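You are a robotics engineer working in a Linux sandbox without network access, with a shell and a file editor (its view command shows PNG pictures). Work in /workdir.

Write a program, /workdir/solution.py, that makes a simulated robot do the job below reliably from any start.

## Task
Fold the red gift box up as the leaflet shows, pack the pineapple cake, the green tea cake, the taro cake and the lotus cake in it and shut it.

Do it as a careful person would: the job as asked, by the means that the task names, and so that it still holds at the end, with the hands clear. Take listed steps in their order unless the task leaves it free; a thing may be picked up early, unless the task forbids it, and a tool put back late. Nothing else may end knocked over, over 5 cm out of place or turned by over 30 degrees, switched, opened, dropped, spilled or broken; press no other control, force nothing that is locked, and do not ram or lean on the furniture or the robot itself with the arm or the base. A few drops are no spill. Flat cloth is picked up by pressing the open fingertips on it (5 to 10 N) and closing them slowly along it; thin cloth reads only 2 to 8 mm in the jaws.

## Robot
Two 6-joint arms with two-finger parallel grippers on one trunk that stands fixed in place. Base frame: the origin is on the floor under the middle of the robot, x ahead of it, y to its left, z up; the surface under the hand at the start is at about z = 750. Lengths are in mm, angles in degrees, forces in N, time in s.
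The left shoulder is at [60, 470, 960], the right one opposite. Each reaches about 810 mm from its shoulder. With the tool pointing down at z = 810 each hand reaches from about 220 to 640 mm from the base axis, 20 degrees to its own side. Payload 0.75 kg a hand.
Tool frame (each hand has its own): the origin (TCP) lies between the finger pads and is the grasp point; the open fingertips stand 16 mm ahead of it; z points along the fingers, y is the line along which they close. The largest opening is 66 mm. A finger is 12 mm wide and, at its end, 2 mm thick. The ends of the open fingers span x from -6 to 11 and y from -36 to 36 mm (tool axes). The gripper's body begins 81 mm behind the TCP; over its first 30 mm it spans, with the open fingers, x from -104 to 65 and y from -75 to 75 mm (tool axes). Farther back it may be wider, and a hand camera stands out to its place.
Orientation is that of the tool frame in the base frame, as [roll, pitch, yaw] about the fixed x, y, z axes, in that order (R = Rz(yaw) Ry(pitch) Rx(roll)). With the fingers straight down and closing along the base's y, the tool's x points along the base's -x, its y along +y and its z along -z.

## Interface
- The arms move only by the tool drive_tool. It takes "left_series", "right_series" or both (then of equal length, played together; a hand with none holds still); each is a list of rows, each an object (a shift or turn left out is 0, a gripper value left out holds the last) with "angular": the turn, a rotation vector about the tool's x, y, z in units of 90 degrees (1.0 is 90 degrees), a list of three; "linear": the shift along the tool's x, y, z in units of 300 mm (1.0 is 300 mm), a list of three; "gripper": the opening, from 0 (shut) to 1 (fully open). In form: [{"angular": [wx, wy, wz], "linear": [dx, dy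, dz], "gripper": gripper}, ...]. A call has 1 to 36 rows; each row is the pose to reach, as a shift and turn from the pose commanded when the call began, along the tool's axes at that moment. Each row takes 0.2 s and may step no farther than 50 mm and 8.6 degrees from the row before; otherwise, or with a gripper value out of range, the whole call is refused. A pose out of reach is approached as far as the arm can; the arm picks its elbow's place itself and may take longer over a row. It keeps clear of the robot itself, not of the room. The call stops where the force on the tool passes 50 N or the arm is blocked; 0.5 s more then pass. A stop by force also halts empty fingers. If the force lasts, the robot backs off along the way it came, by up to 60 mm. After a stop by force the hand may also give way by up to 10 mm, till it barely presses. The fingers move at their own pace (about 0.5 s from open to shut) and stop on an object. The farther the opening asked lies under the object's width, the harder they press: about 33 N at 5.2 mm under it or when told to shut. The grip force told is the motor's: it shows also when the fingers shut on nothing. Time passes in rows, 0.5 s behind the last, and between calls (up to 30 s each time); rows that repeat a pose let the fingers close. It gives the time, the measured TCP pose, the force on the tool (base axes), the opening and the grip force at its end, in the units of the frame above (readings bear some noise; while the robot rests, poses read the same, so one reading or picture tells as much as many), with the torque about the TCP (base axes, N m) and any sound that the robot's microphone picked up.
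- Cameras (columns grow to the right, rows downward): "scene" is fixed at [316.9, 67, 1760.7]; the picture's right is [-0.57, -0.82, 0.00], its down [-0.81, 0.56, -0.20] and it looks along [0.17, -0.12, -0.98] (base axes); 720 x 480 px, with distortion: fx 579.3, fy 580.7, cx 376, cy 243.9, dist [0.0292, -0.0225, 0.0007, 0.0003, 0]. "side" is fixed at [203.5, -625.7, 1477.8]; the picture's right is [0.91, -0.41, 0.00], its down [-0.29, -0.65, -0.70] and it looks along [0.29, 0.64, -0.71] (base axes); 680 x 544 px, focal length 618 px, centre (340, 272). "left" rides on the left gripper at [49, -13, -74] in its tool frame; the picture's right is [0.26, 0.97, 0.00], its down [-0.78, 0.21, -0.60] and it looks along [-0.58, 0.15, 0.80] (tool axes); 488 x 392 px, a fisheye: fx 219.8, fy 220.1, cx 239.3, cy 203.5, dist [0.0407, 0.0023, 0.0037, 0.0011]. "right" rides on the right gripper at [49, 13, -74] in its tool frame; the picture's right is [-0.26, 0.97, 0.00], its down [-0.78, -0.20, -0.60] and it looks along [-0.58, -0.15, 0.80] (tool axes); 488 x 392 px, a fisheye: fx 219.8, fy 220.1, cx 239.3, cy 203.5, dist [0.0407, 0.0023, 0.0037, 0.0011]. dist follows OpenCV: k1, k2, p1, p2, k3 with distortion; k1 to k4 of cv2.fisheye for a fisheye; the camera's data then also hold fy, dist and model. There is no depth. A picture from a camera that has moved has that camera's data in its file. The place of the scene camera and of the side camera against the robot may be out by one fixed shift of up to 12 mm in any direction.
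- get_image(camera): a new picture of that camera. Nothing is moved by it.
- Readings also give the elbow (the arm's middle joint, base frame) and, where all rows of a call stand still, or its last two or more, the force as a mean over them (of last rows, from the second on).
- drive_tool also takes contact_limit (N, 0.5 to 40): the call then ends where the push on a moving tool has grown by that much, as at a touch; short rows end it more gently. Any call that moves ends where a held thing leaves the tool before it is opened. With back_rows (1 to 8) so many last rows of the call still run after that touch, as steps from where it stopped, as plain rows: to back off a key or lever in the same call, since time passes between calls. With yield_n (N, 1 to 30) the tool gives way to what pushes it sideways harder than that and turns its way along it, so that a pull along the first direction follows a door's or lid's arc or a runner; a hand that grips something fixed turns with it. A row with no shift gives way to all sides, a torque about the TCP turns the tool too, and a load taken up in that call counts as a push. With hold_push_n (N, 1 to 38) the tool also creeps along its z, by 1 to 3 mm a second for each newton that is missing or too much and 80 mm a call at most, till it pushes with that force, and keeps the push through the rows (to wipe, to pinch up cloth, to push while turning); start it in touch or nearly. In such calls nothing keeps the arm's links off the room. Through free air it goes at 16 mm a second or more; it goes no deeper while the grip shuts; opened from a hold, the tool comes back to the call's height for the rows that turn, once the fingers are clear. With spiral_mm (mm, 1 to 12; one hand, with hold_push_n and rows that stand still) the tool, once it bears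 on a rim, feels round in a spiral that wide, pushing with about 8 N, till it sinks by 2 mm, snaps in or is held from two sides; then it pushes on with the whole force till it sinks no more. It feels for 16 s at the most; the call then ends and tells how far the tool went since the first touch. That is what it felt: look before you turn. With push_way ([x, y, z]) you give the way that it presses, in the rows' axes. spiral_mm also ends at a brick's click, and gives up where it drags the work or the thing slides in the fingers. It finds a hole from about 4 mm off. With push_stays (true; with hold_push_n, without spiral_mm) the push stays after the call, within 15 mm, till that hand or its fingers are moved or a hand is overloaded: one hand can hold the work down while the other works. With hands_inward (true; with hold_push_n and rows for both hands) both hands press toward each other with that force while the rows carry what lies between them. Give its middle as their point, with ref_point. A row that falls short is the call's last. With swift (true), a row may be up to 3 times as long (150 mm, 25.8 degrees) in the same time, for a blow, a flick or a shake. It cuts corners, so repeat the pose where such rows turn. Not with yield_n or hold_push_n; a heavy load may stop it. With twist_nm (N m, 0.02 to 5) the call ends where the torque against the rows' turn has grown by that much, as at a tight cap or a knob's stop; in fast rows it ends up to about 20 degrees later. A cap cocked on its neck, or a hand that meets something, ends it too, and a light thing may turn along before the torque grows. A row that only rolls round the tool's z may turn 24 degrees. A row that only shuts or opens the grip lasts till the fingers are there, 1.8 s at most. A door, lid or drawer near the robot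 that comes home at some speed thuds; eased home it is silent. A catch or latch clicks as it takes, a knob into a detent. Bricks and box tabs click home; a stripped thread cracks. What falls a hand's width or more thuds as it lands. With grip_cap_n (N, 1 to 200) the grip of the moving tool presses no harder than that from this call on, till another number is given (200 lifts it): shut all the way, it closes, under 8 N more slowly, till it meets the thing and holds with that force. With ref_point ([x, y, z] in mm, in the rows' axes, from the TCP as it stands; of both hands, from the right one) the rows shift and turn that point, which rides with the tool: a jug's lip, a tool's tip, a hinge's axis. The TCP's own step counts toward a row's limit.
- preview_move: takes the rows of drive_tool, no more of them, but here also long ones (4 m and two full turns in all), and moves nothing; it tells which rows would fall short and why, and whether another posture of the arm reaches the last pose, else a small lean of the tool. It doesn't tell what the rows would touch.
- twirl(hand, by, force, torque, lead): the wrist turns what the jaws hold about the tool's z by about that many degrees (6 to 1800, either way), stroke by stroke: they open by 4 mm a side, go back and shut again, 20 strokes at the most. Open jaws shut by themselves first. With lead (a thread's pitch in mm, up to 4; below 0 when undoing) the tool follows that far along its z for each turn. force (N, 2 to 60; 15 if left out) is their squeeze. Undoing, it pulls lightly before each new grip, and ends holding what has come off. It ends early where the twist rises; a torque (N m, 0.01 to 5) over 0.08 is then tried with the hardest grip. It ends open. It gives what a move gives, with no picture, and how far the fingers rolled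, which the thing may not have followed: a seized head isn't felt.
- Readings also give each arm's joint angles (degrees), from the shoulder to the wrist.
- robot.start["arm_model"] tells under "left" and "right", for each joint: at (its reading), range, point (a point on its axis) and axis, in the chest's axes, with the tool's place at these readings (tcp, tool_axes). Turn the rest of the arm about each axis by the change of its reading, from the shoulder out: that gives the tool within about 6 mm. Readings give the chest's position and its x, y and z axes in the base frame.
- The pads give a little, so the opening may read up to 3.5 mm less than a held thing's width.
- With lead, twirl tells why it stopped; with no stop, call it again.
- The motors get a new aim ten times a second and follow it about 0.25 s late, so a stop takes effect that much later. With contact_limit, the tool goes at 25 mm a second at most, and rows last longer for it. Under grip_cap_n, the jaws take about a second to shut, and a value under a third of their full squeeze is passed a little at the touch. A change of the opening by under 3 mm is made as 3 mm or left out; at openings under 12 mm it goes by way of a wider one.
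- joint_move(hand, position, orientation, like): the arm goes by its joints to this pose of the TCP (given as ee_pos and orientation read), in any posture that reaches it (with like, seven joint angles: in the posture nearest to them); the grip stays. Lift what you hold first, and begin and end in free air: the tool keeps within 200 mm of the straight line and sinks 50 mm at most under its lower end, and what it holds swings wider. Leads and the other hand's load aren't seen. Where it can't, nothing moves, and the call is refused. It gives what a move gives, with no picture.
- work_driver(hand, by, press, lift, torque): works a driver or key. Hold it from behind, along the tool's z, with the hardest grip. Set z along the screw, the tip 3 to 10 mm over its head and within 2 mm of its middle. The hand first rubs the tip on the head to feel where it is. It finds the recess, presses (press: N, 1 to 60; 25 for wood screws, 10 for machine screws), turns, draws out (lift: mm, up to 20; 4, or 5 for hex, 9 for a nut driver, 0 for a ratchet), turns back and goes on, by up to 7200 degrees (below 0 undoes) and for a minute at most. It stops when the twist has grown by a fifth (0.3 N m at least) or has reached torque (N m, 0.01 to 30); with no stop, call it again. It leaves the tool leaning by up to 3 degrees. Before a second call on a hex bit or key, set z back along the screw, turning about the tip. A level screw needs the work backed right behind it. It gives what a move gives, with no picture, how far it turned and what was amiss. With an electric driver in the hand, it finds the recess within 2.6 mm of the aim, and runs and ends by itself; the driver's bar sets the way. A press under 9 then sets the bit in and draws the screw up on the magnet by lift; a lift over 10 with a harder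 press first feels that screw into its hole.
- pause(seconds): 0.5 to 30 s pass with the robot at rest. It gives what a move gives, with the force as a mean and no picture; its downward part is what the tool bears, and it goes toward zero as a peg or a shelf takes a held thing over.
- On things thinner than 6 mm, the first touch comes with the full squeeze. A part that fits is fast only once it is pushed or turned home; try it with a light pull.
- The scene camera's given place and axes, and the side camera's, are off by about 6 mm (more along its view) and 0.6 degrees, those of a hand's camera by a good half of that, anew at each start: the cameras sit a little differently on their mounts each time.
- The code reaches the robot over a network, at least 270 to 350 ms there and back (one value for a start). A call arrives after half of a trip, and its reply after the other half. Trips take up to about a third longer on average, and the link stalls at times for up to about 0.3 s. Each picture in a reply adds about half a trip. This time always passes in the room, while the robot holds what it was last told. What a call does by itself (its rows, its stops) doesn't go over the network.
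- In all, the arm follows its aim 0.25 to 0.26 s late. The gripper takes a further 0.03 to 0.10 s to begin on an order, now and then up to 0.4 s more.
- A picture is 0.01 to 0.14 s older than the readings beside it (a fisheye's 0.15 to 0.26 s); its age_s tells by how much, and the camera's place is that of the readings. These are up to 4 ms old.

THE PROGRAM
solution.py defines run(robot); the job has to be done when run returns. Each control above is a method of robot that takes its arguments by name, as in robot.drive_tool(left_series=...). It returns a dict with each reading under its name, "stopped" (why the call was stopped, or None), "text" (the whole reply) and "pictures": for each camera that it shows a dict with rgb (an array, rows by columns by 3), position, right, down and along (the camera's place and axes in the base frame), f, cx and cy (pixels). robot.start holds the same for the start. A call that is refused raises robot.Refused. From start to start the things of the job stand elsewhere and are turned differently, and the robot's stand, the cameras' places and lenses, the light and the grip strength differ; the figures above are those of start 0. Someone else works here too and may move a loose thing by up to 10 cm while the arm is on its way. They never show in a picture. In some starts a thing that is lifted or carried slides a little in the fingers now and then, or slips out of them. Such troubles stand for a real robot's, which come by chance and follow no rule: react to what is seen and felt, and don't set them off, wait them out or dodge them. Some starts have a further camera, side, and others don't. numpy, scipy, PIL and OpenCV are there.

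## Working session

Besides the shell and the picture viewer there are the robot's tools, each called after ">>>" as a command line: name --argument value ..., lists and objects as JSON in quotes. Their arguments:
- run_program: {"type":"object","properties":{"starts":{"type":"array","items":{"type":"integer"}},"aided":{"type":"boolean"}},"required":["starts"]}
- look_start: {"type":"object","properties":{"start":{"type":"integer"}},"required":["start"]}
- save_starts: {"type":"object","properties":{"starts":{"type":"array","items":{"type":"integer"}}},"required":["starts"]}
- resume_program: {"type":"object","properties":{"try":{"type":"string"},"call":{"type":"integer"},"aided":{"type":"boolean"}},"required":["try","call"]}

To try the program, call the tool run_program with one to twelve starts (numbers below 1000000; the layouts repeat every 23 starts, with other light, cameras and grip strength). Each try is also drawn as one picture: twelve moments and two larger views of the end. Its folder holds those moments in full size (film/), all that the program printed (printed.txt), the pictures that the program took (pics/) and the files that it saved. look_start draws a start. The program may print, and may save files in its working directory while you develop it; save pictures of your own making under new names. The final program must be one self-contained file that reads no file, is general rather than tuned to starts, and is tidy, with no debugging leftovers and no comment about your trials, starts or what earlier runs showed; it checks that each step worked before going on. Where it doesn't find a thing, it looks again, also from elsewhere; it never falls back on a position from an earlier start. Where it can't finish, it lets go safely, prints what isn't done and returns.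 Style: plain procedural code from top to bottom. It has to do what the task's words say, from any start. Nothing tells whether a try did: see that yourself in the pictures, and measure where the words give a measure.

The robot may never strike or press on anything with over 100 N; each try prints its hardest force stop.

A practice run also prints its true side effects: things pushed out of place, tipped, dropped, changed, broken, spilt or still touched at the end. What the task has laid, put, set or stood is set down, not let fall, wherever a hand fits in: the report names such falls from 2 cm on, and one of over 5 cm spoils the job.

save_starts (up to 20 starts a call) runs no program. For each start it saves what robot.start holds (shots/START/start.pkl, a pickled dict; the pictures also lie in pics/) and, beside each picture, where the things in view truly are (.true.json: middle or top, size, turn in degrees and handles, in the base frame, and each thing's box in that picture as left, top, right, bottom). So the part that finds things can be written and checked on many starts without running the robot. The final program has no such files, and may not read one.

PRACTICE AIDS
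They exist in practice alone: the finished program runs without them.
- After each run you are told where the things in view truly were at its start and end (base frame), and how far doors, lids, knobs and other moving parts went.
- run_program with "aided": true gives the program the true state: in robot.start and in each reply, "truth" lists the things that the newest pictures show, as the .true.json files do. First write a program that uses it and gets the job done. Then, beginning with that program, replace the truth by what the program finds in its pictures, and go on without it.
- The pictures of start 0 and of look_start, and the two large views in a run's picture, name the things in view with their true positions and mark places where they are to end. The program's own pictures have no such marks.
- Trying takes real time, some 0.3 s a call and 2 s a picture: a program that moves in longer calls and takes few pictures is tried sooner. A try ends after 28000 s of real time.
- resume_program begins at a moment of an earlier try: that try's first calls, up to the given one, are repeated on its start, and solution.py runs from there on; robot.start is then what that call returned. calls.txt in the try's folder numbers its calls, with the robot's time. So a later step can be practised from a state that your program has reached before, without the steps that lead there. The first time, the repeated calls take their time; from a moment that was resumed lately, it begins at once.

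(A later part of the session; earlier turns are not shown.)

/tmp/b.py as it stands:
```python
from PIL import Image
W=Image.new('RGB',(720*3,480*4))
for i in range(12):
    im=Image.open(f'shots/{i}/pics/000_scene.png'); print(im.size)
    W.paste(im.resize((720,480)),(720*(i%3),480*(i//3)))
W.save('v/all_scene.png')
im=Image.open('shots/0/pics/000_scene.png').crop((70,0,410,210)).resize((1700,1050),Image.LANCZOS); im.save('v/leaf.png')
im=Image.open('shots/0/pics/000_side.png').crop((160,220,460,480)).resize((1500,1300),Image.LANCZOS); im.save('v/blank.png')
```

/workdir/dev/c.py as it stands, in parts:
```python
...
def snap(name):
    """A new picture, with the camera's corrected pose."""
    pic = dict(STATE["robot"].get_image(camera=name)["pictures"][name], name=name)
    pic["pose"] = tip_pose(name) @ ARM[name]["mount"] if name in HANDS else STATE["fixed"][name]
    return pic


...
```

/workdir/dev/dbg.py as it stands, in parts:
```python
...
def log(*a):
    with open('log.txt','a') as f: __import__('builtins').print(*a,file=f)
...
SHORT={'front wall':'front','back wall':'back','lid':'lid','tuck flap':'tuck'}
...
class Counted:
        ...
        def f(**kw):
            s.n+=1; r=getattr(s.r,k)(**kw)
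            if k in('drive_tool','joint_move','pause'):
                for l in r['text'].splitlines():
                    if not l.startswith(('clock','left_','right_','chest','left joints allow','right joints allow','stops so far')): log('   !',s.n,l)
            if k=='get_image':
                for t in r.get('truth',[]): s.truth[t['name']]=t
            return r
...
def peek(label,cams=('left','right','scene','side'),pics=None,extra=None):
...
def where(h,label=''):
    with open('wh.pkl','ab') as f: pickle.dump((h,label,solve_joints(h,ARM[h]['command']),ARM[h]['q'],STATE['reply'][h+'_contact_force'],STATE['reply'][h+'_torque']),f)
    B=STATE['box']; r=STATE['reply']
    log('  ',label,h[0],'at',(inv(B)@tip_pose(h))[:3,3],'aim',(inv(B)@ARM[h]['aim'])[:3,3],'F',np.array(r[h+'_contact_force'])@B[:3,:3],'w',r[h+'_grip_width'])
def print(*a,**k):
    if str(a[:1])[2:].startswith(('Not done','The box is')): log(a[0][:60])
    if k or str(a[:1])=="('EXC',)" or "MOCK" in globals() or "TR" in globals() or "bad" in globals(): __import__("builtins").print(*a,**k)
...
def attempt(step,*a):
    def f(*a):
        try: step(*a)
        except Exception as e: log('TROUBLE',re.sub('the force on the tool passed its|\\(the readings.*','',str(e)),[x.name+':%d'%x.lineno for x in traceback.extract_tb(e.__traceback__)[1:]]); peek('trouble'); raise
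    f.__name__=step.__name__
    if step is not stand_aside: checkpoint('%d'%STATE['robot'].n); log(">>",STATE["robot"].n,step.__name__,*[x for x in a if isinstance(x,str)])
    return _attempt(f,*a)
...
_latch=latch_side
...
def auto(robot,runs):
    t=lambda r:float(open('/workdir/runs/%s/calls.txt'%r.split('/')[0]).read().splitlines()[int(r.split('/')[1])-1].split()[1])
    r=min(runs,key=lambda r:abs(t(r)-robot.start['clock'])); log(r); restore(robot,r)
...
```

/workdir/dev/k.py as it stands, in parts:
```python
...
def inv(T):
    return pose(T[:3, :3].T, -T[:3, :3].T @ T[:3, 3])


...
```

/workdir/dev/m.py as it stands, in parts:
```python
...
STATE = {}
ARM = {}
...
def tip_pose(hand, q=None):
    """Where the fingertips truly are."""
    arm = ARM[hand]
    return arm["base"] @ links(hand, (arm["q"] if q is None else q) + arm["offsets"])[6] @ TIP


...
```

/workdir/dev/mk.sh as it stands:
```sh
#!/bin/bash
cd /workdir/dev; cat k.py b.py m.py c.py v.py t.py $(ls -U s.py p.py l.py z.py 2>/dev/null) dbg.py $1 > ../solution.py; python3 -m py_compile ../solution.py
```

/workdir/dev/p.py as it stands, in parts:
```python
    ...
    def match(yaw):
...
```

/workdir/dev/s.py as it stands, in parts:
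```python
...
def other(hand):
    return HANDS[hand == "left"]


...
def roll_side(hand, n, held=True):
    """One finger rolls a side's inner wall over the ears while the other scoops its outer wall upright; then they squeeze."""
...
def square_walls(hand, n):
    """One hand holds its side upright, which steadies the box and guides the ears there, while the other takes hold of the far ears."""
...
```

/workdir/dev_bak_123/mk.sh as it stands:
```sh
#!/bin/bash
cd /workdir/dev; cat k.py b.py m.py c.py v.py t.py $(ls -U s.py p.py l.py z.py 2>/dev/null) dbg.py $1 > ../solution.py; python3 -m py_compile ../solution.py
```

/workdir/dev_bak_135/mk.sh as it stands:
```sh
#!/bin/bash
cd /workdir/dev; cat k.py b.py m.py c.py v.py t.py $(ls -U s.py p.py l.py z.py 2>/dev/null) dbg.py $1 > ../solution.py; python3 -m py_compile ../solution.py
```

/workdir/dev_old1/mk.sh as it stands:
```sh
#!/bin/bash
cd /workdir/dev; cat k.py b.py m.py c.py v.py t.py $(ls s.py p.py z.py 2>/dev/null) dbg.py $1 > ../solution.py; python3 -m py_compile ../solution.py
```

```bash
cd /workdir/dev && cat b.py | sed -n 1,70p; cat e46.py; cat pk.sh
```

```text
# ---------------------------------------------------------------- the box

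def mirrored(half):
    return half + [(-u, v) for u, v in half[::-1]]


def make_panels():
    """name -> (parent, axis of the crease, its sense, its place, outline in the flat blank)."""
    notch = [(11 * np.sin(a), -107 + 11 * np.cos(a)) for a in np.radians([10, 30, 50, 70, 90])]
    panels = {
        "floor": (None, 0, 0, 0, mirrored([(88.3, -54), (88.3, 54)])),
        "front": ("floor", 0, -1, -54, mirrored(notch + [(85, -107), (85, -54)])),
        "back": ("floor", 0, 1, 54, mirrored([(85, 54), (85, 107)])),
        "lid": ("back", 0, 1, 107, mirrored([(77, 107), (77, 211.4)])),
        "tuck": ("lid", 0, 1, 211.4, mirrored([(72, 211.4), (72, 238), (69.7, 246), (65, 252.5), (58, 256.7), (50, 258)])),
    }
    ear = [(85, 56), (131, 57), (135, 61), (135, 88.5), (110, 103), (85, 104.5)]
    wing = [(77, 108.5), (89, 113), (99, 121), (110, 135), (120.5, 154), (120.5, 189.5), (77, 204.5)]
    for s, n in ((1, "+"), (-1, "-")):
        for name, parent, at, outline in (
                ("outer", "floor", 88.3, [(88.3, -55), (142, -55), (142, 55), (88.3, 55)]),
                ("top", "outer" + n, 141.3, [(141.3, -51), (148.1, -51), (148.1, 51), (141.3, 51)]),
                ("inner", "top" + n, 148.1, [(148.1, -51), (199.3, -48), (199.3, 48), (148.1, 51)]),
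                ("fear", "front", 85, [(u, -v) for u, v in ear[::-1]]),
                ("bear", "back", 85, ear),
                ("wing", "lid", 77, wing)):
            panels[name + n] = (parent, 1, -s, s * at, [(s * u, v) for u, v in outline[::s]])
    return panels


PANELS = make_panels()
FLAT = dict.fromkeys(PANELS, 0.0)
CARD = 3.0


def panel_frames(folds):
    """Where each panel of the flat blank lies in the box's frame, for fold angles in degrees."""
    frames = {}
    for name, (parent, axis, sense, at, _) in PANELS.items():
        if parent is None:
            frames[name] = np.eye(4)
            continue
        p = np.array([at * axis, at * (1 - axis), CARD / 2])
        frames[name] = frames[parent] @ shift(*p) @ turn(axis, sense * np.radians(folds[name])) @ shift(*-p)
    return frames


def make_rims():
    """name -> points along the panel's outline and the outward direction at each."""
    rims = {}
    for name, panel in PANELS.items():
        corners = np.array(panel[4], float)
        points, normals, dense = [], [], []
        for a, b in zip(corners, np.roll(corners, -1, 0)):
            n = max(1, int(np.linalg.norm(b - a) / 5))
            d = unit(b - a)
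            points += [np.r_[a + (b - a) * (i + 0.5) / n, 0] for i in range(n)]
            dense += [np.r_[a + (b - a) * i / n, 0] for i in range(n)]
            normals += [[d[1], -d[0], 0]] * n
        rims[name] = np.array(points), np.array(normals), np.array(dense)
    return rims


RIMS = make_rims()


def silhouette(pic, view, folds):
    """Rim points of the model that lie on its outline in the picture: panel, point, pixel, outward direction."""
_ts=tip_side
def tip_side(h,n,g,a,p):
    _ts(h,n,g,a,p)
    if a in(14,13,23): where(h,'tip %d'%a); peek('tip',('left','right'))
_s1=send
def send(c,**o):
    _s1(c,**o)
    f=traceback.extract_stack()[-2].name
    if f=='roll_side': where('left');where('right'); peek('roll',('left','right'))
    if o.get('grip_cap_n') in (14,10,6,4): where('left');where('right'); peek('press',('left','right'))
def main(robot):
    auto(robot,RUNS)
    attempt(fold_side,'left','+')
RUNS= ['116_start1003/275']
#!/bin/bash
# pk.sh [run] idx... : stack peek pictures into v/m.png
python3 - "$@" <<'P'
import sys,glob,cv2,numpy as np
a=sys.argv[1:]; run=sorted(glob.glob('/workdir/runs/*'))[-1]
if a and '_' in a[0]: run='/workdir/runs/'+a.pop(0)
fs=[f'{run}/pk{int(i):02d}.png' for i in a] or sorted(glob.glob(run+'/pk*.png'))
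rows=[[]]
for f in fs:
    im=cv2.imread(f)
    if im is None: continue
    if sum(i.shape[1] for i in rows[-1])+im.shape[1]>1960: rows.append([])
    rows[-1].append(im)
rows=[np.hstack(r) for r in rows]; w=max(r.shape[1] for r in rows)
cv2.imwrite('/workdir/v/m.png',np.vstack([np.pad(r,((0,0),(0,w-r.shape[1]),(0,0))) for r in rows]))
P
```

```bash
cd /workdir/dev && cat > e52.py <<'E'
_ts=tip_side
def tip_side(h,n,g,a,p,**o):
    _ts(h,n,g,a,p,**o)
    where(h,'tip %d %d %s'%(a,p,o.get('grip_cap_n'))); 
    if o: where(other(h))
    peek('tip',('left','right'))
def main(robot):
    auto(robot,RUNS); STATE['heard']=[]
    where('left'); where('right'); peek('start',('left','right'))
    attempt(_latch,'left','+')
RUNS= ['146_start1029/259']
E
./mk.sh e52.py && echo built; ls /workdir/runs | tail -3
```

```text
built
153_start1028
154_start1028
155_start1028
```

>>> resume_program --try "146_start1029" --call 259 --aided true

```text
start 1029: the program ran to its end; ended at 702 s after 89 calls; force stops 1, the hardest at 52 N; side effects: none; picture: runs/156_start1029/film.png
truly, at the start (base frame, mm): red gift box middle [398.0, -68.0, 746.0], turned -11.0 degrees; pineapple cake middle [503.0, 246.0, 756.0], turned 95.0 degrees; red gift box inside top [399.0, -64.0, 748.0], turned -11.0 degrees; green tea cake middle [463.0, 370.0, 756.0], turned -115.0 degrees; taro cake middle [356.0, -219.0, 756.0], turned -178.0 degrees; lotus cake middle [415.0, -295.0, 756.0], turned 73.0 degrees; red gift box front wall middle [384.0, -146.0, 746.0], turned to 0.0 degrees (shut 90.0, open 0.0); red gift box left front ear middle [277.0, -126.0, 746.0], turned to -0.0 degrees (shut 90.0, open 0.0); red gift box right front ear middle [490.0, -165.0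, 746.0], turned to -0.0 degrees (shut 90.0, open 0.0); red gift box left lid wing middle [333.0, 108.0, 746.0], turned to 0.0 degrees (shut 90.0, open 0.0); red gift box left outer wall middle [285.0, -47.0, 746.0], turned to -0.0 degrees (shut 90.0, open 0.0); red gift box lid middle [427.0, 89.0, 746.0], turned to -0.0 degrees (shut 90.0, open 0.0); red gift box right outer wall middle [511.0, -89.0, 746.0], turned to -0.0 degrees (shut 90.0, open 0.0); red gift box tuck flap middle [441.0, 163.0, 746.0], turned to -0.0 degrees (shut 90.0, open 0.0); red gift box left back ear middle [306.0, 30.0, 746.0], turned to 0.0 degrees (shut 90.0, open 0.0); red gift box left wall top middle [256.0, -41.0, 746.0], turned to 0.0 degrees (shut 90.0, open 0.0)
truly, at the end (base frame, mm): red gift box middle [404.0, -8.0, 746.0], turned 89.0 degrees; pineapple cake middle [348.0, 330.0, 756.0], turned 94.0 degrees; red gift box inside top [400.0, -8.0, 748.0], turned 89.0 degrees; green tea cake middle [463.0, 370.0, 756.0], turned -115.0 degrees; taro cake middle [337.0, -377.0, 756.0], turned -178.0 degrees; lotus cake middle [415.0, -295.0, 756.0], turned 73.0 degrees; red gift box left inner wall middle [399.0, -183.0, 747.0], turned to 0.5 degrees (shut 90.0, open 0.0); red gift box right wall top middle [407.0, 114.0, 790.0], turned to 39.2 degrees (shut 90.0, open 0.0); red gift box left wall top middle [400.0, -153.0, 747.0], turned to 0.8 degrees (shut 90.0, open 0.0); red gift box left lid wing middle [288.0, -102.0, 823.0], turned to 0.0 degrees (shut 90.0, open 0.0); red gift box right inner wall middle [406.0, 90.0, 802.0], turned to 71.5 degrees (shut 90.0, open 0.0); red gift box right lid wing middle [293.0, 91.0, 824.0], turned to 1.1 degrees (shut 90.0, open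 0.0); red gift box left front ear middle [438.0, -103.0, 775.0], turned to 68.7 degrees (shut 90.0, open 0.0); red gift box left outer wall middle [401.0, -123.0, 746.0], turned to 0.4 degrees (shut 90.0, open 0.0); red gift box left back ear middle [365.0, -95.0, 776.0], turned to 83.5 degrees (shut 90.0, open 0.0); red gift box right outer wall middle [407.0, 97.0, 766.0], turned to 49.2 degrees (shut 90.0, open 0.0)
truly, parts that move: red gift box front wall turns from 90 (shut) to 0 (open) degrees: 0 at the start, 0 to 156.7 on the way, 79.5 at the end; red gift box left front ear turns from 90 (shut) to 0 (open) degrees: -0 at the start, -62 to 156.3 on the way, 68.7 at the end; red gift box right front ear turns from 90 (shut) to 0 (open) degrees: -0 at the start, -62 to 154.2 on the way, 79.2 at the end; red gift box left lid wing turns from 90 (shut) to 0 (open) degrees: 0 at the start, 0 to 6 on the way, 0 at the end; red gift box left outer wall turns from 90 (shut) to 0 (open) degrees: -0 at the start, -0 to 3.8 on the way, 0.4 at the end; red gift box lid turns from 90 (shut) to 0 (open) degrees: -0 at the start, -98.7 to 34.5 on the way, -47.7 at the end; red gift box right outer wall turns from 90 (shut) to 0 (open) degrees: -0 at the start, -0 to 90.5 on the way, 49.2 at the end; red gift box tuck flap turns from 90 (shut) to 0 (open) degrees: -0 at the start, -1.5 to 0.7 on the way, -1.5 at the end
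```

```bash
cd /workdir/dev && cat ../runs/156_start1029/log.txt | cut -c1-170; ./pk.sh 0 6 8 13
```

```text
146_start1029/259
    l at [81.5 21.3 19.6] aim [83.8 20.  18.8] F [1.9 2.3 2.8] w 8.5
    r at [-78.6   2.2  40.9] aim [-83.1   0.7  39.4] F [-2.  -0.  13.9] w 20.5
#0 start: bear+=90 bear-=106 fear+=90 fear-=99 inner+=112 outer+=90 top+=68 | box 409 -9 746 89 t0
>> 261 latch_side left +
   tip 8 10 None l at [81.9 21.1 19.1] aim [86.8 20.  19. ] F [2.7 1.4 7.1] w 9.4
#1 tip: back=92 | box 409 -9 746 89 t0
   tip -3 0 None l at [81.5 23.1 19.9] aim [84.4 20.  19.8] F [-9.3 -5.6 -3.8] w 8.3
#2 tip: inner+=120 top+=60 | box 408 -9 746 89 t0
   tip 8 14 None l at [82.7 23.7 19. ] aim [86.8 20.  19. ] F [ 3.5  4.2 13. ] w 9.2
#3 tip: fear-=97 inner+=118 top+=62 | box 408 -8 746 90 t0
   tip 14 15 None l at [84.1 22.9 18.6] aim [88.3 20.  18.5] F [ 6.3  5.2 13.7] w 12.6
#4 tip:  | box 408 -8 746 89 t0
   tip 19 16 None l at [85.5 22.7 17.8] aim [89.6 20.  18.1] F [ 6.3  4.8 15.4] w 15.8
#5 tip:  | box 408 -8 746 89 t0
   tip 23 16 None l at [86.4 22.2 17.5] aim [90.8 20.  17.7] F [ 8.6  7.5 15.1] w 18.7
#6 tip:  | box 408 -8 746 89 t0
   tip 0 0 None l at [81.8 22.6 18.9] aim [85.  20.  19.6] F [-8.9 -6.1 -4.8] w 8.1
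#7 tip: inner+=120 top+=60 | box 408 -8 746 89 t0
   tip 13 6 None l at [84.4 20.  20.7] aim [88.  20.  18.6] F [ 7.4 -2.6  6.3] w 11.3
#8 tip: bear-=84 front=92 inner+=114 lid=-48 top+=66 | box 364 45 748 -31 t1
   tip 13 6 14 l at [82.4 23.9 17.4] aim [88.  20.  18.6] F [-1.7  1.  -1.7] w 12.4
    r at [ 71.5 -29.9  62.9] aim [ 74.1 -32.7  62.7] F [-1.2 -3.3 17.3] w 0.0
#9 tip:  | box 363 47 746 -30 t0
   tip 13 6 10 l at [82.4 23.9 17.3] aim [88.  20.  18.6] F [-2.2  0.6 -3.7] w 12.6
    r at [ 71.5 -30.1  62.9] aim [ 74.1 -32.7  62.7] F [-2.3 -3.  25.5] w 0.0
#10 tip:  | box 363 47 746 -30 t0
   tip 13 22 200 l at [82.6 24.3 17. ] aim [88.  20.  18.6] F [ 3.9 -1.3  8.6] w 12.1
    r at [ 71.5 -29.8  62.5] aim [ 74.1 -32.7  62.7] F [ 2.2  2.9 35.3] w 0.0
#11 tip:  | box 363 47 746 -30 t0
   tip 20 22 200 l at [84.7 24.2 16.1] aim [89.9 20.  18. ] F [ 9.7 -3.  13.2] w 16.7
    r at [ 71.3 -29.6  62.5] aim [ 74.1 -32.7  62.7] F [-2.8 -4.4 35.3] w 0.0
#12 tip: top+=67 | box 363 48 746 -30 t0
   ! 315 stopped in row 5 (left hand): the held thing left the tool; the commanded pose is now the measured one
   tip 10 6 6 l at [82.  22.4  9.2] aim [87.3 20.  18.9] F [-10.7   3.9   5.1] w 11.5
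    r at [ 71.2 -29.8  62.4] aim [ 74.1 -32.7  62.7] F [-2.8 -6.5 36.9] w 0.0
#13 tip: inner+=110 top+=70 | box 363 48 746 -30 t0
   tip 20 24 200 l at [83.9 22.9  7.7] aim [89.9 20.  18. ] F [21.  -8.6 10.2] w 18.5
    r at [ 69.3 -28.8  62.7] aim [ 74.1 -32.7  62.7] F [-0.9  1.1 39.8] w 0.0
#14 tip:  | box 362 49 746 -30 t0
   tip 0 0 None l at [84.1 20.4 14.4] aim [85.  20.  19.6] F [-7.1  1.5  0.6] w 8.3
#15 tip: inner+=120 top+=60 | box 366 47 755 -32 t1
   ! 337 stopped in row 1 (right hand): the force on the tool passed its limit at 52 N (the readings are from after the stop); the commanded pose is now the measured one
TROUBLE stopped in row 1 (right hand):  limit at 52 N  ['latch_side:1218', 'release:1281', 'move:380', 'send:1893', 'send:357']
#16 trouble: back=85 fear-=69 front=85 inner+=88 outer+=84 top+=48 | box 406 1 746 89 t0
CHECKPOINT end call 348
```

View /workdir/v/m.png

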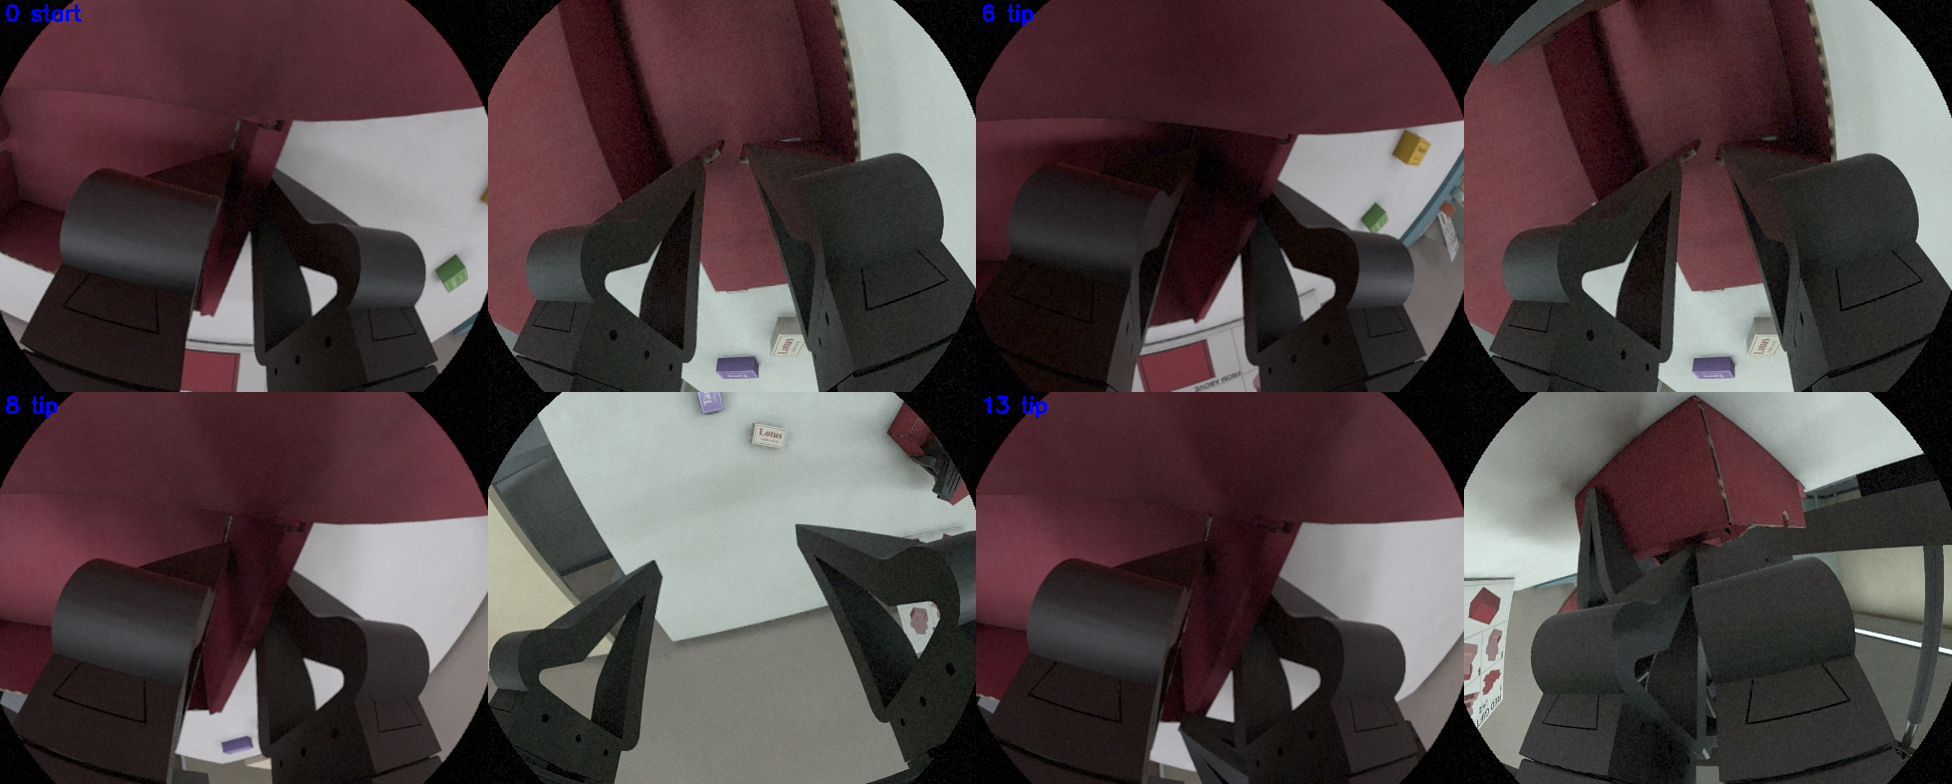

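```bash
cd /workdir/dev; python3 - <<'E'
import glob,re
for d in sorted(glob.glob('/workdir/runs/1[0-4]*')):
    try: L=open(d+'/log.txt').read().splitlines()
    except: continue
    out=[]
    cks=sorted(int(f.split('/')[-1][:-3]) for f in glob.glob(d+'/*.ck') if f.split('/')[-1][:-3].isdigit())
    last=0;side=''
    for i,l in enumerate(L):
        m=re.match(r'>> (\d+) work_side (\w)',l)
        if m: last=int(m[1]); side=m[2]
        if l.startswith('>> w '):
            c=next((k for k in cks if k>last),last)
            res='none'
            for l2 in L[i+1:]:
                if l2.startswith('look'): break
                m=re.match(r'\s+! (\d+) .*click',l2)
                if m: res='+%d'%(int(m[1])-c); break
            out.append('%s%s:%s'%(side,l[5:],res))
    if out: print(d[14:],' '.join(out))
E
```

```text
101_start8 l22.4:none
102_start8 l8.4:+52
103_start8 l8.1:+-20 r8.4:+-11
109_start14 l8.0:+-13 r8.4:+-11
109_start17 l8.1:+-13 r8.4:none
109_start4 l8.2:+-15 r8.5:+-13
109_start7 l9.1:+-20 r8.0:+-20
110_start11 l8.1:+-15 r18.3:+-11
110_start19 l20.1:+-13 r19.2:+-11
110_start21 l8.4:+-13 r19.2:+-11
110_start22 l9.0:+-20 r7.9:+-20
110_start5 l11.9:+-13 r8.0:+-11
110_start6 l8.1:+-15 r18.5:+-11
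116_start1001 l19.8:+-13 r18.2:+-11
116_start1002 l8.3:none l8.6:none l8.3:+-23 r8.3:+-13
116_start1003 l9.0:none
116_start1005 l18.1:+-13 r19.2:+-11
126_start1003 l8.1:+59
127_start1006 l8.3:+-13 r16.9:+-11
127_start1007 l18.4:+-13 r18.5:+-11
127_start1008 l18.3:+-13 r17.6:+-11
127_start1009 l8.3:+-15 r18.8:+-11
127_start1010 l8.4:+-13 r18.1:+-11
127_start1011 l10.0:+-20 r8.0:+-20
127_start1013 l8.4:+-15 r8.4:+-11
133_start1014 l21.0:+-20 r20.0:+-19
133_start1015 l19.5:+-20 r18.5:+-11
133_start1016 l20.1:+-13 r19.5:+-11
133_start1017 l9.4:+-13 r18.6:+-11
133_start1019 l8.3:+-15 r7.9:+-13
133_start1021 l20.4:+-13 r19.0:+-11
138_start1020 l8.5:+59
139_start1003 l8.1:none
140_start1003 l8.1:none
146_start1018 l20.9:+22 r20.2:+23
146_start1022 l8.2:+25 r8.2:+4
146_start1023 l10.4:+23 r7.9:+4
146_start1024 l20.5:+27 r8.4:+4
146_start1025 l12.0:+28 r18.2:+4
146_start1026 l8.2:+21 r8.1:+19
146_start1027 l9.4:none l8.1:none l7.9:none l7.9:+29 r18.7:+4
146_start1028 l7.9:+21 r7.9:+4
146_start1029 l8.5:none l8.1:none l8.3:none l7.9:none l8.3:none
146_start2019 l8.6:+4 r18.2:+4
```

```bash
cd /workdir/dev && cat > an47.py <<'E'
import glob,re,sys
for d in sorted(sum((glob.glob('/workdir/runs/%s_*'%r) for r in sys.argv[1:]),[])):
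    try: L=open(d+'/log.txt').read().splitlines()
    except: continue
    out=[];last=0;side=''
    for i,l in enumerate(L):
        m=re.match(r'>> (\d+) work_side (\w)',l)
        if m: last=int(m[1]); side=m[2]
        if l.startswith('>> w '):
            res='none'
            for l2 in L[i-1:]:
                if l2.startswith('look'): break
                m=re.match(r'\s+! (\d+) .*click',l2)
                if m: res='+%d'%(int(m[1])-last); break
            out.append('%s%s:%s'%(side,l[5:],res))
    if out: print(d[23:],' '.join(out),end=' | ')
E
python3 an47.py 109 110 116 127 133 146
```

```text
14 l8.0:+15 r8.4:+11 | 17 l8.1:+15 r8.4:+8 | 4 l8.2:+15 r8.5:+12 | 7 l9.1:+34 r8.0:+28 | 11 l8.1:+17 r18.3:+14 | 19 l20.1:+13 r19.2:+13 | 21 l8.4:+15 r19.2:+14 | 22 l9.0:+33 r7.9:+31 | 5 l11.9:+15 r8.0:+15 | 6 l8.1:+13 r18.5:+14 | 1001 l19.8:+13 r18.2:+13 | 1002 l8.3:none l8.6:none l8.3:+38 r8.3:+15 | 1003 l9.0:none | 1005 l18.1:+15 r19.2:+13 | 1006 l8.3:+15 r16.9:+13 | 1007 l18.4:+15 r18.5:+14 | 1008 l18.3:+15 r17.6:+14 | 1009 l8.3:+17 r18.8:+14 | 1010 l8.4:+16 r18.1:+14 | 1011 l10.0:+33 r8.0:+30 | 1013 l8.4:+10 r8.4:+11 | 1014 l21.0:+31 r20.0:+28 | 1015 l19.5:+35 r18.5:+14 | 1016 l20.1:+14 r19.5:+13 | 1017 l9.4:+15 r18.6:+14 | 1019 l8.3:+17 r7.9:+15 | 1021 l20.4:+14 r19.0:+13 | 1018 l20.9:+40 r20.2:+34 | 1022 l8.2:+41 r8.2:+14 | 1023 l10.4:+41 r7.9:+15 | 1024 l20.5:+45 r8.4:+15 | 1025 l12.0:+44 r18.2:+15 | 1026 l8.2:+40 r8.1:+30 | 1027 l9.4:none l8.1:none l7.9:none l7.9:+38 r18.7:+15 | 1028 l7.9:+36 r7.9:+14 | 1029 l8.5:none l8.1:none l8.3:none l7.9:none l8.3:none | 2019 l8.6:+19 r18.2:+14 | ## findings
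```

```bash
cd /workdir/dev; grep -h "^>> [0-9]* work_side" ../runs/146_start102[2358]/log.txt | tr '\n' ' '; cat >> dbg.py <<'E'
def folds_now(label,h,n):
    rb=STATE['robot']; rb.truth={}
    for c in ('scene',h): snap(c)
    t={SHORT[k[13:]]:v['now'] for k,v in rb.truth.items() if 'now' in v}; b=rb.truth.get('red gift box'); B=STATE['box']; r=STATE['reply']
    log('=',label,' '.join('%s=%.0f'%(k[:2],t[k]) for k in ['front','back']+[x+n for x in('outer','top','inner')] if k in t),b and '|%d %d %d t%d'%(*b['centre'],b['tilt']),(inv(B)@(tip_pose(h)-ARM[h]['aim']))[:3,3],'F',(np.array(r[h+'_contact_force'])@B[:3,:3]).round(),'w',r[h+'_grip_width'])
E
cat > e53.py <<'E'
_ts=tip_side
def tip_side(h,n,g,a,p,**o):
    _ts(h,n,g,a,p,**o); folds_now('tip %d %d'%(a,p),h,n)
def press_fold(*a): raise KeyError
def main(robot):
    auto(robot,RUNS); STATE['heard']=[]
    if SQ: square_walls('left','+'); folds_now('sq','right','+')
    roll_side('left','+',SQ); folds_now('roll','left','+'); where('right')
    try: _latch('left','+')
    except KeyError: pass
SQ=True
RUNS= ['146_start1028/XXX']
E
```

```text
>> 216 work_side left + >> 235 work_side left + >> 251 work_side left + >> 316 work_side right - >> 333 work_side right - >> 349 work_side right - >> 226 work_side left + >> 243 work_side left + >> 259 work_side left + >> 319 work_side right - >> 338 work_side right - >> 354 work_side right - >> 228 work_side left + >> 245 work_side left + >> 261 work_side left + >> 324 work_side right - >> 343 work_side right - >> 359 work_side right - >> 237 work_side left + >> 255 work_side left + >> 271 work_side left + >> 328 work_side right - >> 344 work_side right - >> 360 work_side right - 
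```

```bash
cd /workdir/dev && sed -i "s#1028/XXX#1022/251#" e53.py && ./mk.sh e53.py && echo built
```

```text
built
```

>>> resume_program --try "146_start1022" --call 251 --aided true

```text
start 1022: the program ran to its end; ended at 610 s after 45 calls; force stops 0; side effects: gift box right side is still touched; gift box right inner is still touched; picture: runs/157_start1022/film.png
truly, at the start (base frame, mm): red gift box middle [355.0, -42.0, 751.0], turned -85.0 degrees; pineapple cake middle [434.0, 206.0, 761.0], turned -139.0 degrees; red gift box inside top [359.0, -42.0, 753.0], turned -85.0 degrees; green tea cake middle [305.0, 324.0, 761.0], turned 130.0 degrees; taro cake middle [466.0, -296.0, 761.0], turned -160.0 degrees; lotus cake middle [537.0, -450.0, 761.0], turned -170.0 degrees; red gift box right wall top middle [367.0, -187.0, 751.0], turned to 0.0 degrees (shut 90.0, open 0.0); red gift box right outer wall middle [364.0, -157.0, 751.0], turned to -0.0 degrees (shut 90.0, open 0.0); red gift box right inner wall middle [369.0, -216.0, 751.0], turned to 0.0 degrees (shut 90.0, open 0.0); red gift box right back ear middle [443.0, -144.0, 751.0], turned to 0.0 degrees (shut 90.0, open 0.0); red gift box right front ear middle [285.0, -157.0, 751.0], turned to -0.0 degrees (shut 90.0, open 0.0); red gift box back wall middle [436.0, -36.0, 751.0], turned to -0.0 degrees (shut 90.0, open 0.0); red gift box right lid wing middle [523.0, -125.0, 751.0], turned to 0.0 degrees (shut 90.0, open 0.0); red gift box front wall middle [275.0, -49.0, 751.0], turned to 0.0 degrees (shut 90.0, open 0.0); red gift box left front ear middle [268.0, 59.0, 751.0], turned to -0.0 degrees (shut 90.0, open 0.0); red gift box left wall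 top middle [344.0, 102.0, 751.0], turned to 0.0 degrees (shut 90.0, open 0.0)
truly, at the end (base frame, mm): red gift box middle [402.0, -1.0, 751.0], turned 90.0 degrees; pineapple cake middle [425.0, 329.0, 761.0], turned -139.0 degrees; red gift box inside top [398.0, -1.0, 753.0], turned 90.0 degrees; green tea cake middle [305.0, 324.0, 761.0], turned 130.0 degrees; taro cake middle [466.0, -296.0, 761.0], turned -160.0 degrees; lotus cake middle [537.0, -450.0, 761.0], turned -170.0 degrees; red gift box right back ear middle [373.0, 83.0, 776.0], turned to 89.9 degrees (shut 90.0, open 0.0); red gift box right inner wall middle [402.0, 81.0, 782.0], turned to 120.4 degrees (shut 90.0, open 0.0); red gift box right outer wall middle [402.0, 87.0, 778.0], turned to 90.5 degrees (shut 90.0, open 0.0); red gift box right wall top middle [402.0, 83.0, 806.0], turned to 59.1 degrees (shut 90.0, open 0.0); red gift box right front ear middle [437.0, 84.0, 780.0], turned to 89.9 degrees (shut 90.0, open 0.0); red gift box back wall middle [349.0, -2.0, 778.0], turned to 91.7 degrees (shut 90.0, open 0.0); red gift box right lid wing middle [312.0, 95.0, 842.0], turned to 1.1 degrees (shut 90.0, open 0.0); red gift box front wall middle [460.0, -1.0, 777.0], turned to 81.7 degrees (shut 90.0, open 0.0); red gift box lid middle [312.0, -2.0, 841.0], turned to -47.5 degrees (shut 90.0, open 0.0); red gift box left back ear middle [373.0, -90.0, 776.0], turned to 82.0 degrees (shut 90.0, open 0.0)
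truly, parts that move: red gift box right wall top turns from 90 (shut) to 0 (open) degrees: 0 at the start, -4.8 to 65.8 on the way, 59.1 at the end; red gift box right outer wall turns from 90 (shut) to 0 (open) degrees: -0 at the start, -0.1 to 90.5 on the way, 90.5 at the end; red gift box right inner wall turns from 90 (shut) to 0 (open) degrees: 0 at the start, -0.2 to 124.5 on the way, 120.4 at the end; red gift box right back ear turns from 90 (shut) to 0 (open) degrees: 0 at the start, -73.4 to 165.4 on the way, 89.9 at the end; red gift box right front ear turns from 90 (shut) to 0 (open) degrees: -0 at the start, -56.7 to 155.3 on the way, 89.9 at the end; red gift box back wall turns from 90 (shut) to 0 (open) degrees: -0 at the start, -1.5 to 160.5 on the way, 91.7 at the end; red gift box right lid wing turns from 90 (shut) to 0 (open) degrees: 0 at the start, 0 to 6.3 on the way, 1.1 at the end; red gift box front wall turns from 90 (shut) to 0 (open) degrees: 0 at the start, 0 to 154.8 on the way, 81.7 at the end
```

```bash
cd /workdir/dev && cat $(ls -d ../runs/* | tail -1)/log.txt | cut -c1-170; sed -i "s#^SQ=True#SQ=False#" e53.py && ./mk.sh e53.py && echo built
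```

```text
146_start1022/251
= sq fr=79 ba=93 to=-1 in=22 |404 -3 751 t0 [ 0.4 -0.2  4.3] F [-6.  2. 17.] w 21.8
   ! 267 stopped in row 1 (left hand): the held thing left the tool; the commanded pose is now the measured one
   ! 268 stopped in row 1 (left hand): the held thing left the tool; the commanded pose is now the measured one
= roll ou=90 to=58 in=122 |405 -5 751 t0 [-0.5 -2.8  2.1] F [ 0. -0.  2.] w 8.2
    r at [-77.7   0.7  44. ] aim [-83.1   0.7  39.4] F [ 2.9 -3.6 16.6] w 21.8
= tip 8 10 ba=92 ou=90 to=61 in=118 |404 -5 751 t0 [-2.6 -2.3 -0. ] F [2. 1. 9.] w 9.2
= tip -3 0 ba=92 ou=90 to=59 in=120 |403 -4 751 t0 [-0.5  0.7 -1.1] F [-7. -7. -2.] w 8.5
= tip 8 14 ba=92 ou=90 to=63 in=117 |402 -2 751 t0 [-0.5  1.6 -1.3] F [ 5.  4. 15.] w 9.4
= tip 14 15 ba=92 ou=90 to=65 in=115 |403 -3 751 t0 [-0.7 -0.5 -1.2] F [ 6.  3. 16.] w 12.7
= tip 19 16 ba=92 ou=90 to=66 in=114 |403 -3 751 t0 [-0.6 -1.2 -1.4] F [ 9.  5. 17.] w 16.2
= tip 23 16 ba=92 ou=90 to=66 in=114 |403 -3 751 t0 [-0.7 -1.4 -1.4] F [ 9.  6. 17.] w 19.1
= tip 0 0 ba=92 ou=90 to=59 in=121 |402 -3 751 t0 [ 0.3  1.4 -2.9] F [-7. -6. -3.] w 8.1
CHECKPOINT end call 296
built
```

>>> resume_program --try "146_start1022" --call 251 --aided true

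```text
start 1022: the program ran to its end; ended at 594 s after 35 calls; force stops 0; side effects: gift box right side is still touched; gift box right inner is still touched; picture: runs/158_start1022/film.png
truly, at the start (base frame, mm): red gift box middle [355.0, -42.0, 751.0], turned -85.0 degrees; pineapple cake middle [434.0, 206.0, 761.0], turned -139.0 degrees; red gift box inside top [359.0, -42.0, 753.0], turned -85.0 degrees; green tea cake middle [305.0, 324.0, 761.0], turned 130.0 degrees; taro cake middle [466.0, -296.0, 761.0], turned -160.0 degrees; lotus cake middle [537.0, -450.0, 761.0], turned -170.0 degrees; red gift box right wall top middle [367.0, -187.0, 751.0], turned to 0.0 degrees (shut 90.0, open 0.0); red gift box right outer wall middle [364.0, -157.0, 751.0], turned to -0.0 degrees (shut 90.0, open 0.0); red gift box right inner wall middle [369.0, -216.0, 751.0], turned to 0.0 degrees (shut 90.0, open 0.0); red gift box right back ear middle [443.0, -144.0, 751.0], turned to 0.0 degrees (shut 90.0, open 0.0); red gift box right front ear middle [285.0, -157.0, 751.0], turned to -0.0 degrees (shut 90.0, open 0.0); red gift box back wall middle [436.0, -36.0, 751.0], turned to -0.0 degrees (shut 90.0, open 0.0); red gift box right lid wing middle [523.0, -125.0, 751.0], turned to 0.0 degrees (shut 90.0, open 0.0); red gift box front wall middle [275.0, -49.0, 751.0], turned to 0.0 degrees (shut 90.0, open 0.0); red gift box left front ear middle [268.0, 59.0, 751.0], turned to -0.0 degrees (shut 90.0, open 0.0); red gift box left wall top middle [344.0, 102.0, 751.0], turned to 0.0 degrees (shut 90.0, open 0.0)
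truly, at the end (base frame, mm): red gift box middle [401.0, -2.0, 752.0], turned 90.0 degrees; pineapple cake middle [425.0, 329.0, 761.0], turned -139.0 degrees; red gift box inside top [397.0, -2.0, 754.0], turned 90.0 degrees; green tea cake middle [305.0, 324.0, 761.0], turned 130.0 degrees; taro cake middle [466.0, -296.0, 761.0], turned -160.0 degrees; lotus cake middle [537.0, -450.0, 761.0], turned -170.0 degrees; red gift box right inner wall middle [401.0, 80.0, 782.0], turned to 120.1 degrees (shut 90.0, open 0.0); red gift box right outer wall middle [401.0, 86.0, 779.0], turned to 90.5 degrees (shut 90.0, open 0.0); red gift box right back ear middle [371.0, 83.0, 777.0], turned to 89.9 degrees (shut 90.0, open 0.0); red gift box right wall top middle [401.0, 83.0, 807.0], turned to 59.3 degrees (shut 90.0, open 0.0); red gift box right front ear middle [433.0, 83.0, 779.0], turned to 90.0 degrees (shut 90.0, open 0.0); red gift box back wall middle [348.0, -2.0, 779.0], turned to 91.6 degrees (shut 90.0, open 0.0); red gift box right lid wing middle [310.0, 94.0, 842.0], turned to 1.1 degrees (shut 90.0, open 0.0); red gift box front wall middle [457.0, -2.0, 778.0], turned to 86.6 degrees (shut 90.0, open 0.0); red gift box lid middle [311.0, -2.0, 842.0], turned to -47.6 degrees (shut 90.0, open 0.0); red gift box left back ear middle [371.0, -90.0, 777.0], turned to 82.0 degrees (shut 90.0, open 0.0)
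truly, parts that move: red gift box right wall top turns from 90 (shut) to 0 (open) degrees: 0 at the start, 0 to 67.1 on the way, 59.3 at the end; red gift box right outer wall turns from 90 (shut) to 0 (open) degrees: -0 at the start, -0 to 90.5 on the way, 90.5 at the end; red gift box right inner wall turns from 90 (shut) to 0 (open) degrees: 0 at the start, 0 to 130.2 on the way, 120.1 at the end; red gift box right back ear turns from 90 (shut) to 0 (open) degrees: 0 at the start, 0 to 90.1 on the way, 89.9 at the end; red gift box right front ear turns from 90 (shut) to 0 (open) degrees: -0 at the start, -0 to 90 on the way, 90 at the end; red gift box back wall turns from 90 (shut) to 0 (open) degrees: -0 at the start, -0 to 91.8 on the way, 91.6 at the end; red gift box right lid wing turns from 90 (shut) to 0 (open) degrees: 0 at the start, 0 to 1.1 on the way, 1.1 at the end; red gift box front wall turns from 90 (shut) to 0 (open) degrees: 0 at the start, 0 to 86.6 on the way, 86.6 at the end
```

```bash
cd /workdir/dev && cat $(ls -d ../runs/* | tail -1)/log.txt | cut -c1-170
```

```text
146_start1022/251
= roll ou=90 to=58 in=122 |404 -1 751 t0 [ 3.5 -5.   3.1] F [7. 5. 5.] w 8.1
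    r at [-79.7   1.5  43.5] aim [-83.1   0.7  39.4] F [-2.7  2.7 17.7] w 21.7
= tip 8 10 ba=92 ou=90 to=66 in=114 |404 -1 751 t0 [ 1.5 -4.9  0. ] F [4. 3. 8.] w 9.2
= tip -3 0 ou=90 to=59 in=121 |402 -1 751 t0 [ 2.9 -1.8 -0.3] F [-6. -6. -2.] w 8.3
= tip 8 14 ba=92 ou=90 to=67 in=113 |402 0 751 t0 [ 2.  -1.1 -0.6] F [ 7.  6. 14.] w 9.4
= tip 14 15 ba=92 ou=90 to=67 in=113 |403 -1 751 t0 [ 1.3 -3.8 -0.5] F [ 9.  5. 15.] w 12.7
= tip 19 16 ba=92 ou=90 to=67 in=113 |404 -2 751 t0 [ 1.2 -4.2 -0.4] F [ 9.  5. 15.] w 16.0
= tip 23 16 ba=92 ou=90 to=67 in=113 |404 -2 751 t0 [ 1.3 -4.2 -0.4] F [10.  5. 15.] w 18.7
= tip 0 0 ba=92 ou=90 to=59 in=120 |402 -2 752 t0 [ 1.3 -0.9 -1.2] F [-6. -7. -5.] w 8.2
CHECKPOINT end call 286
```

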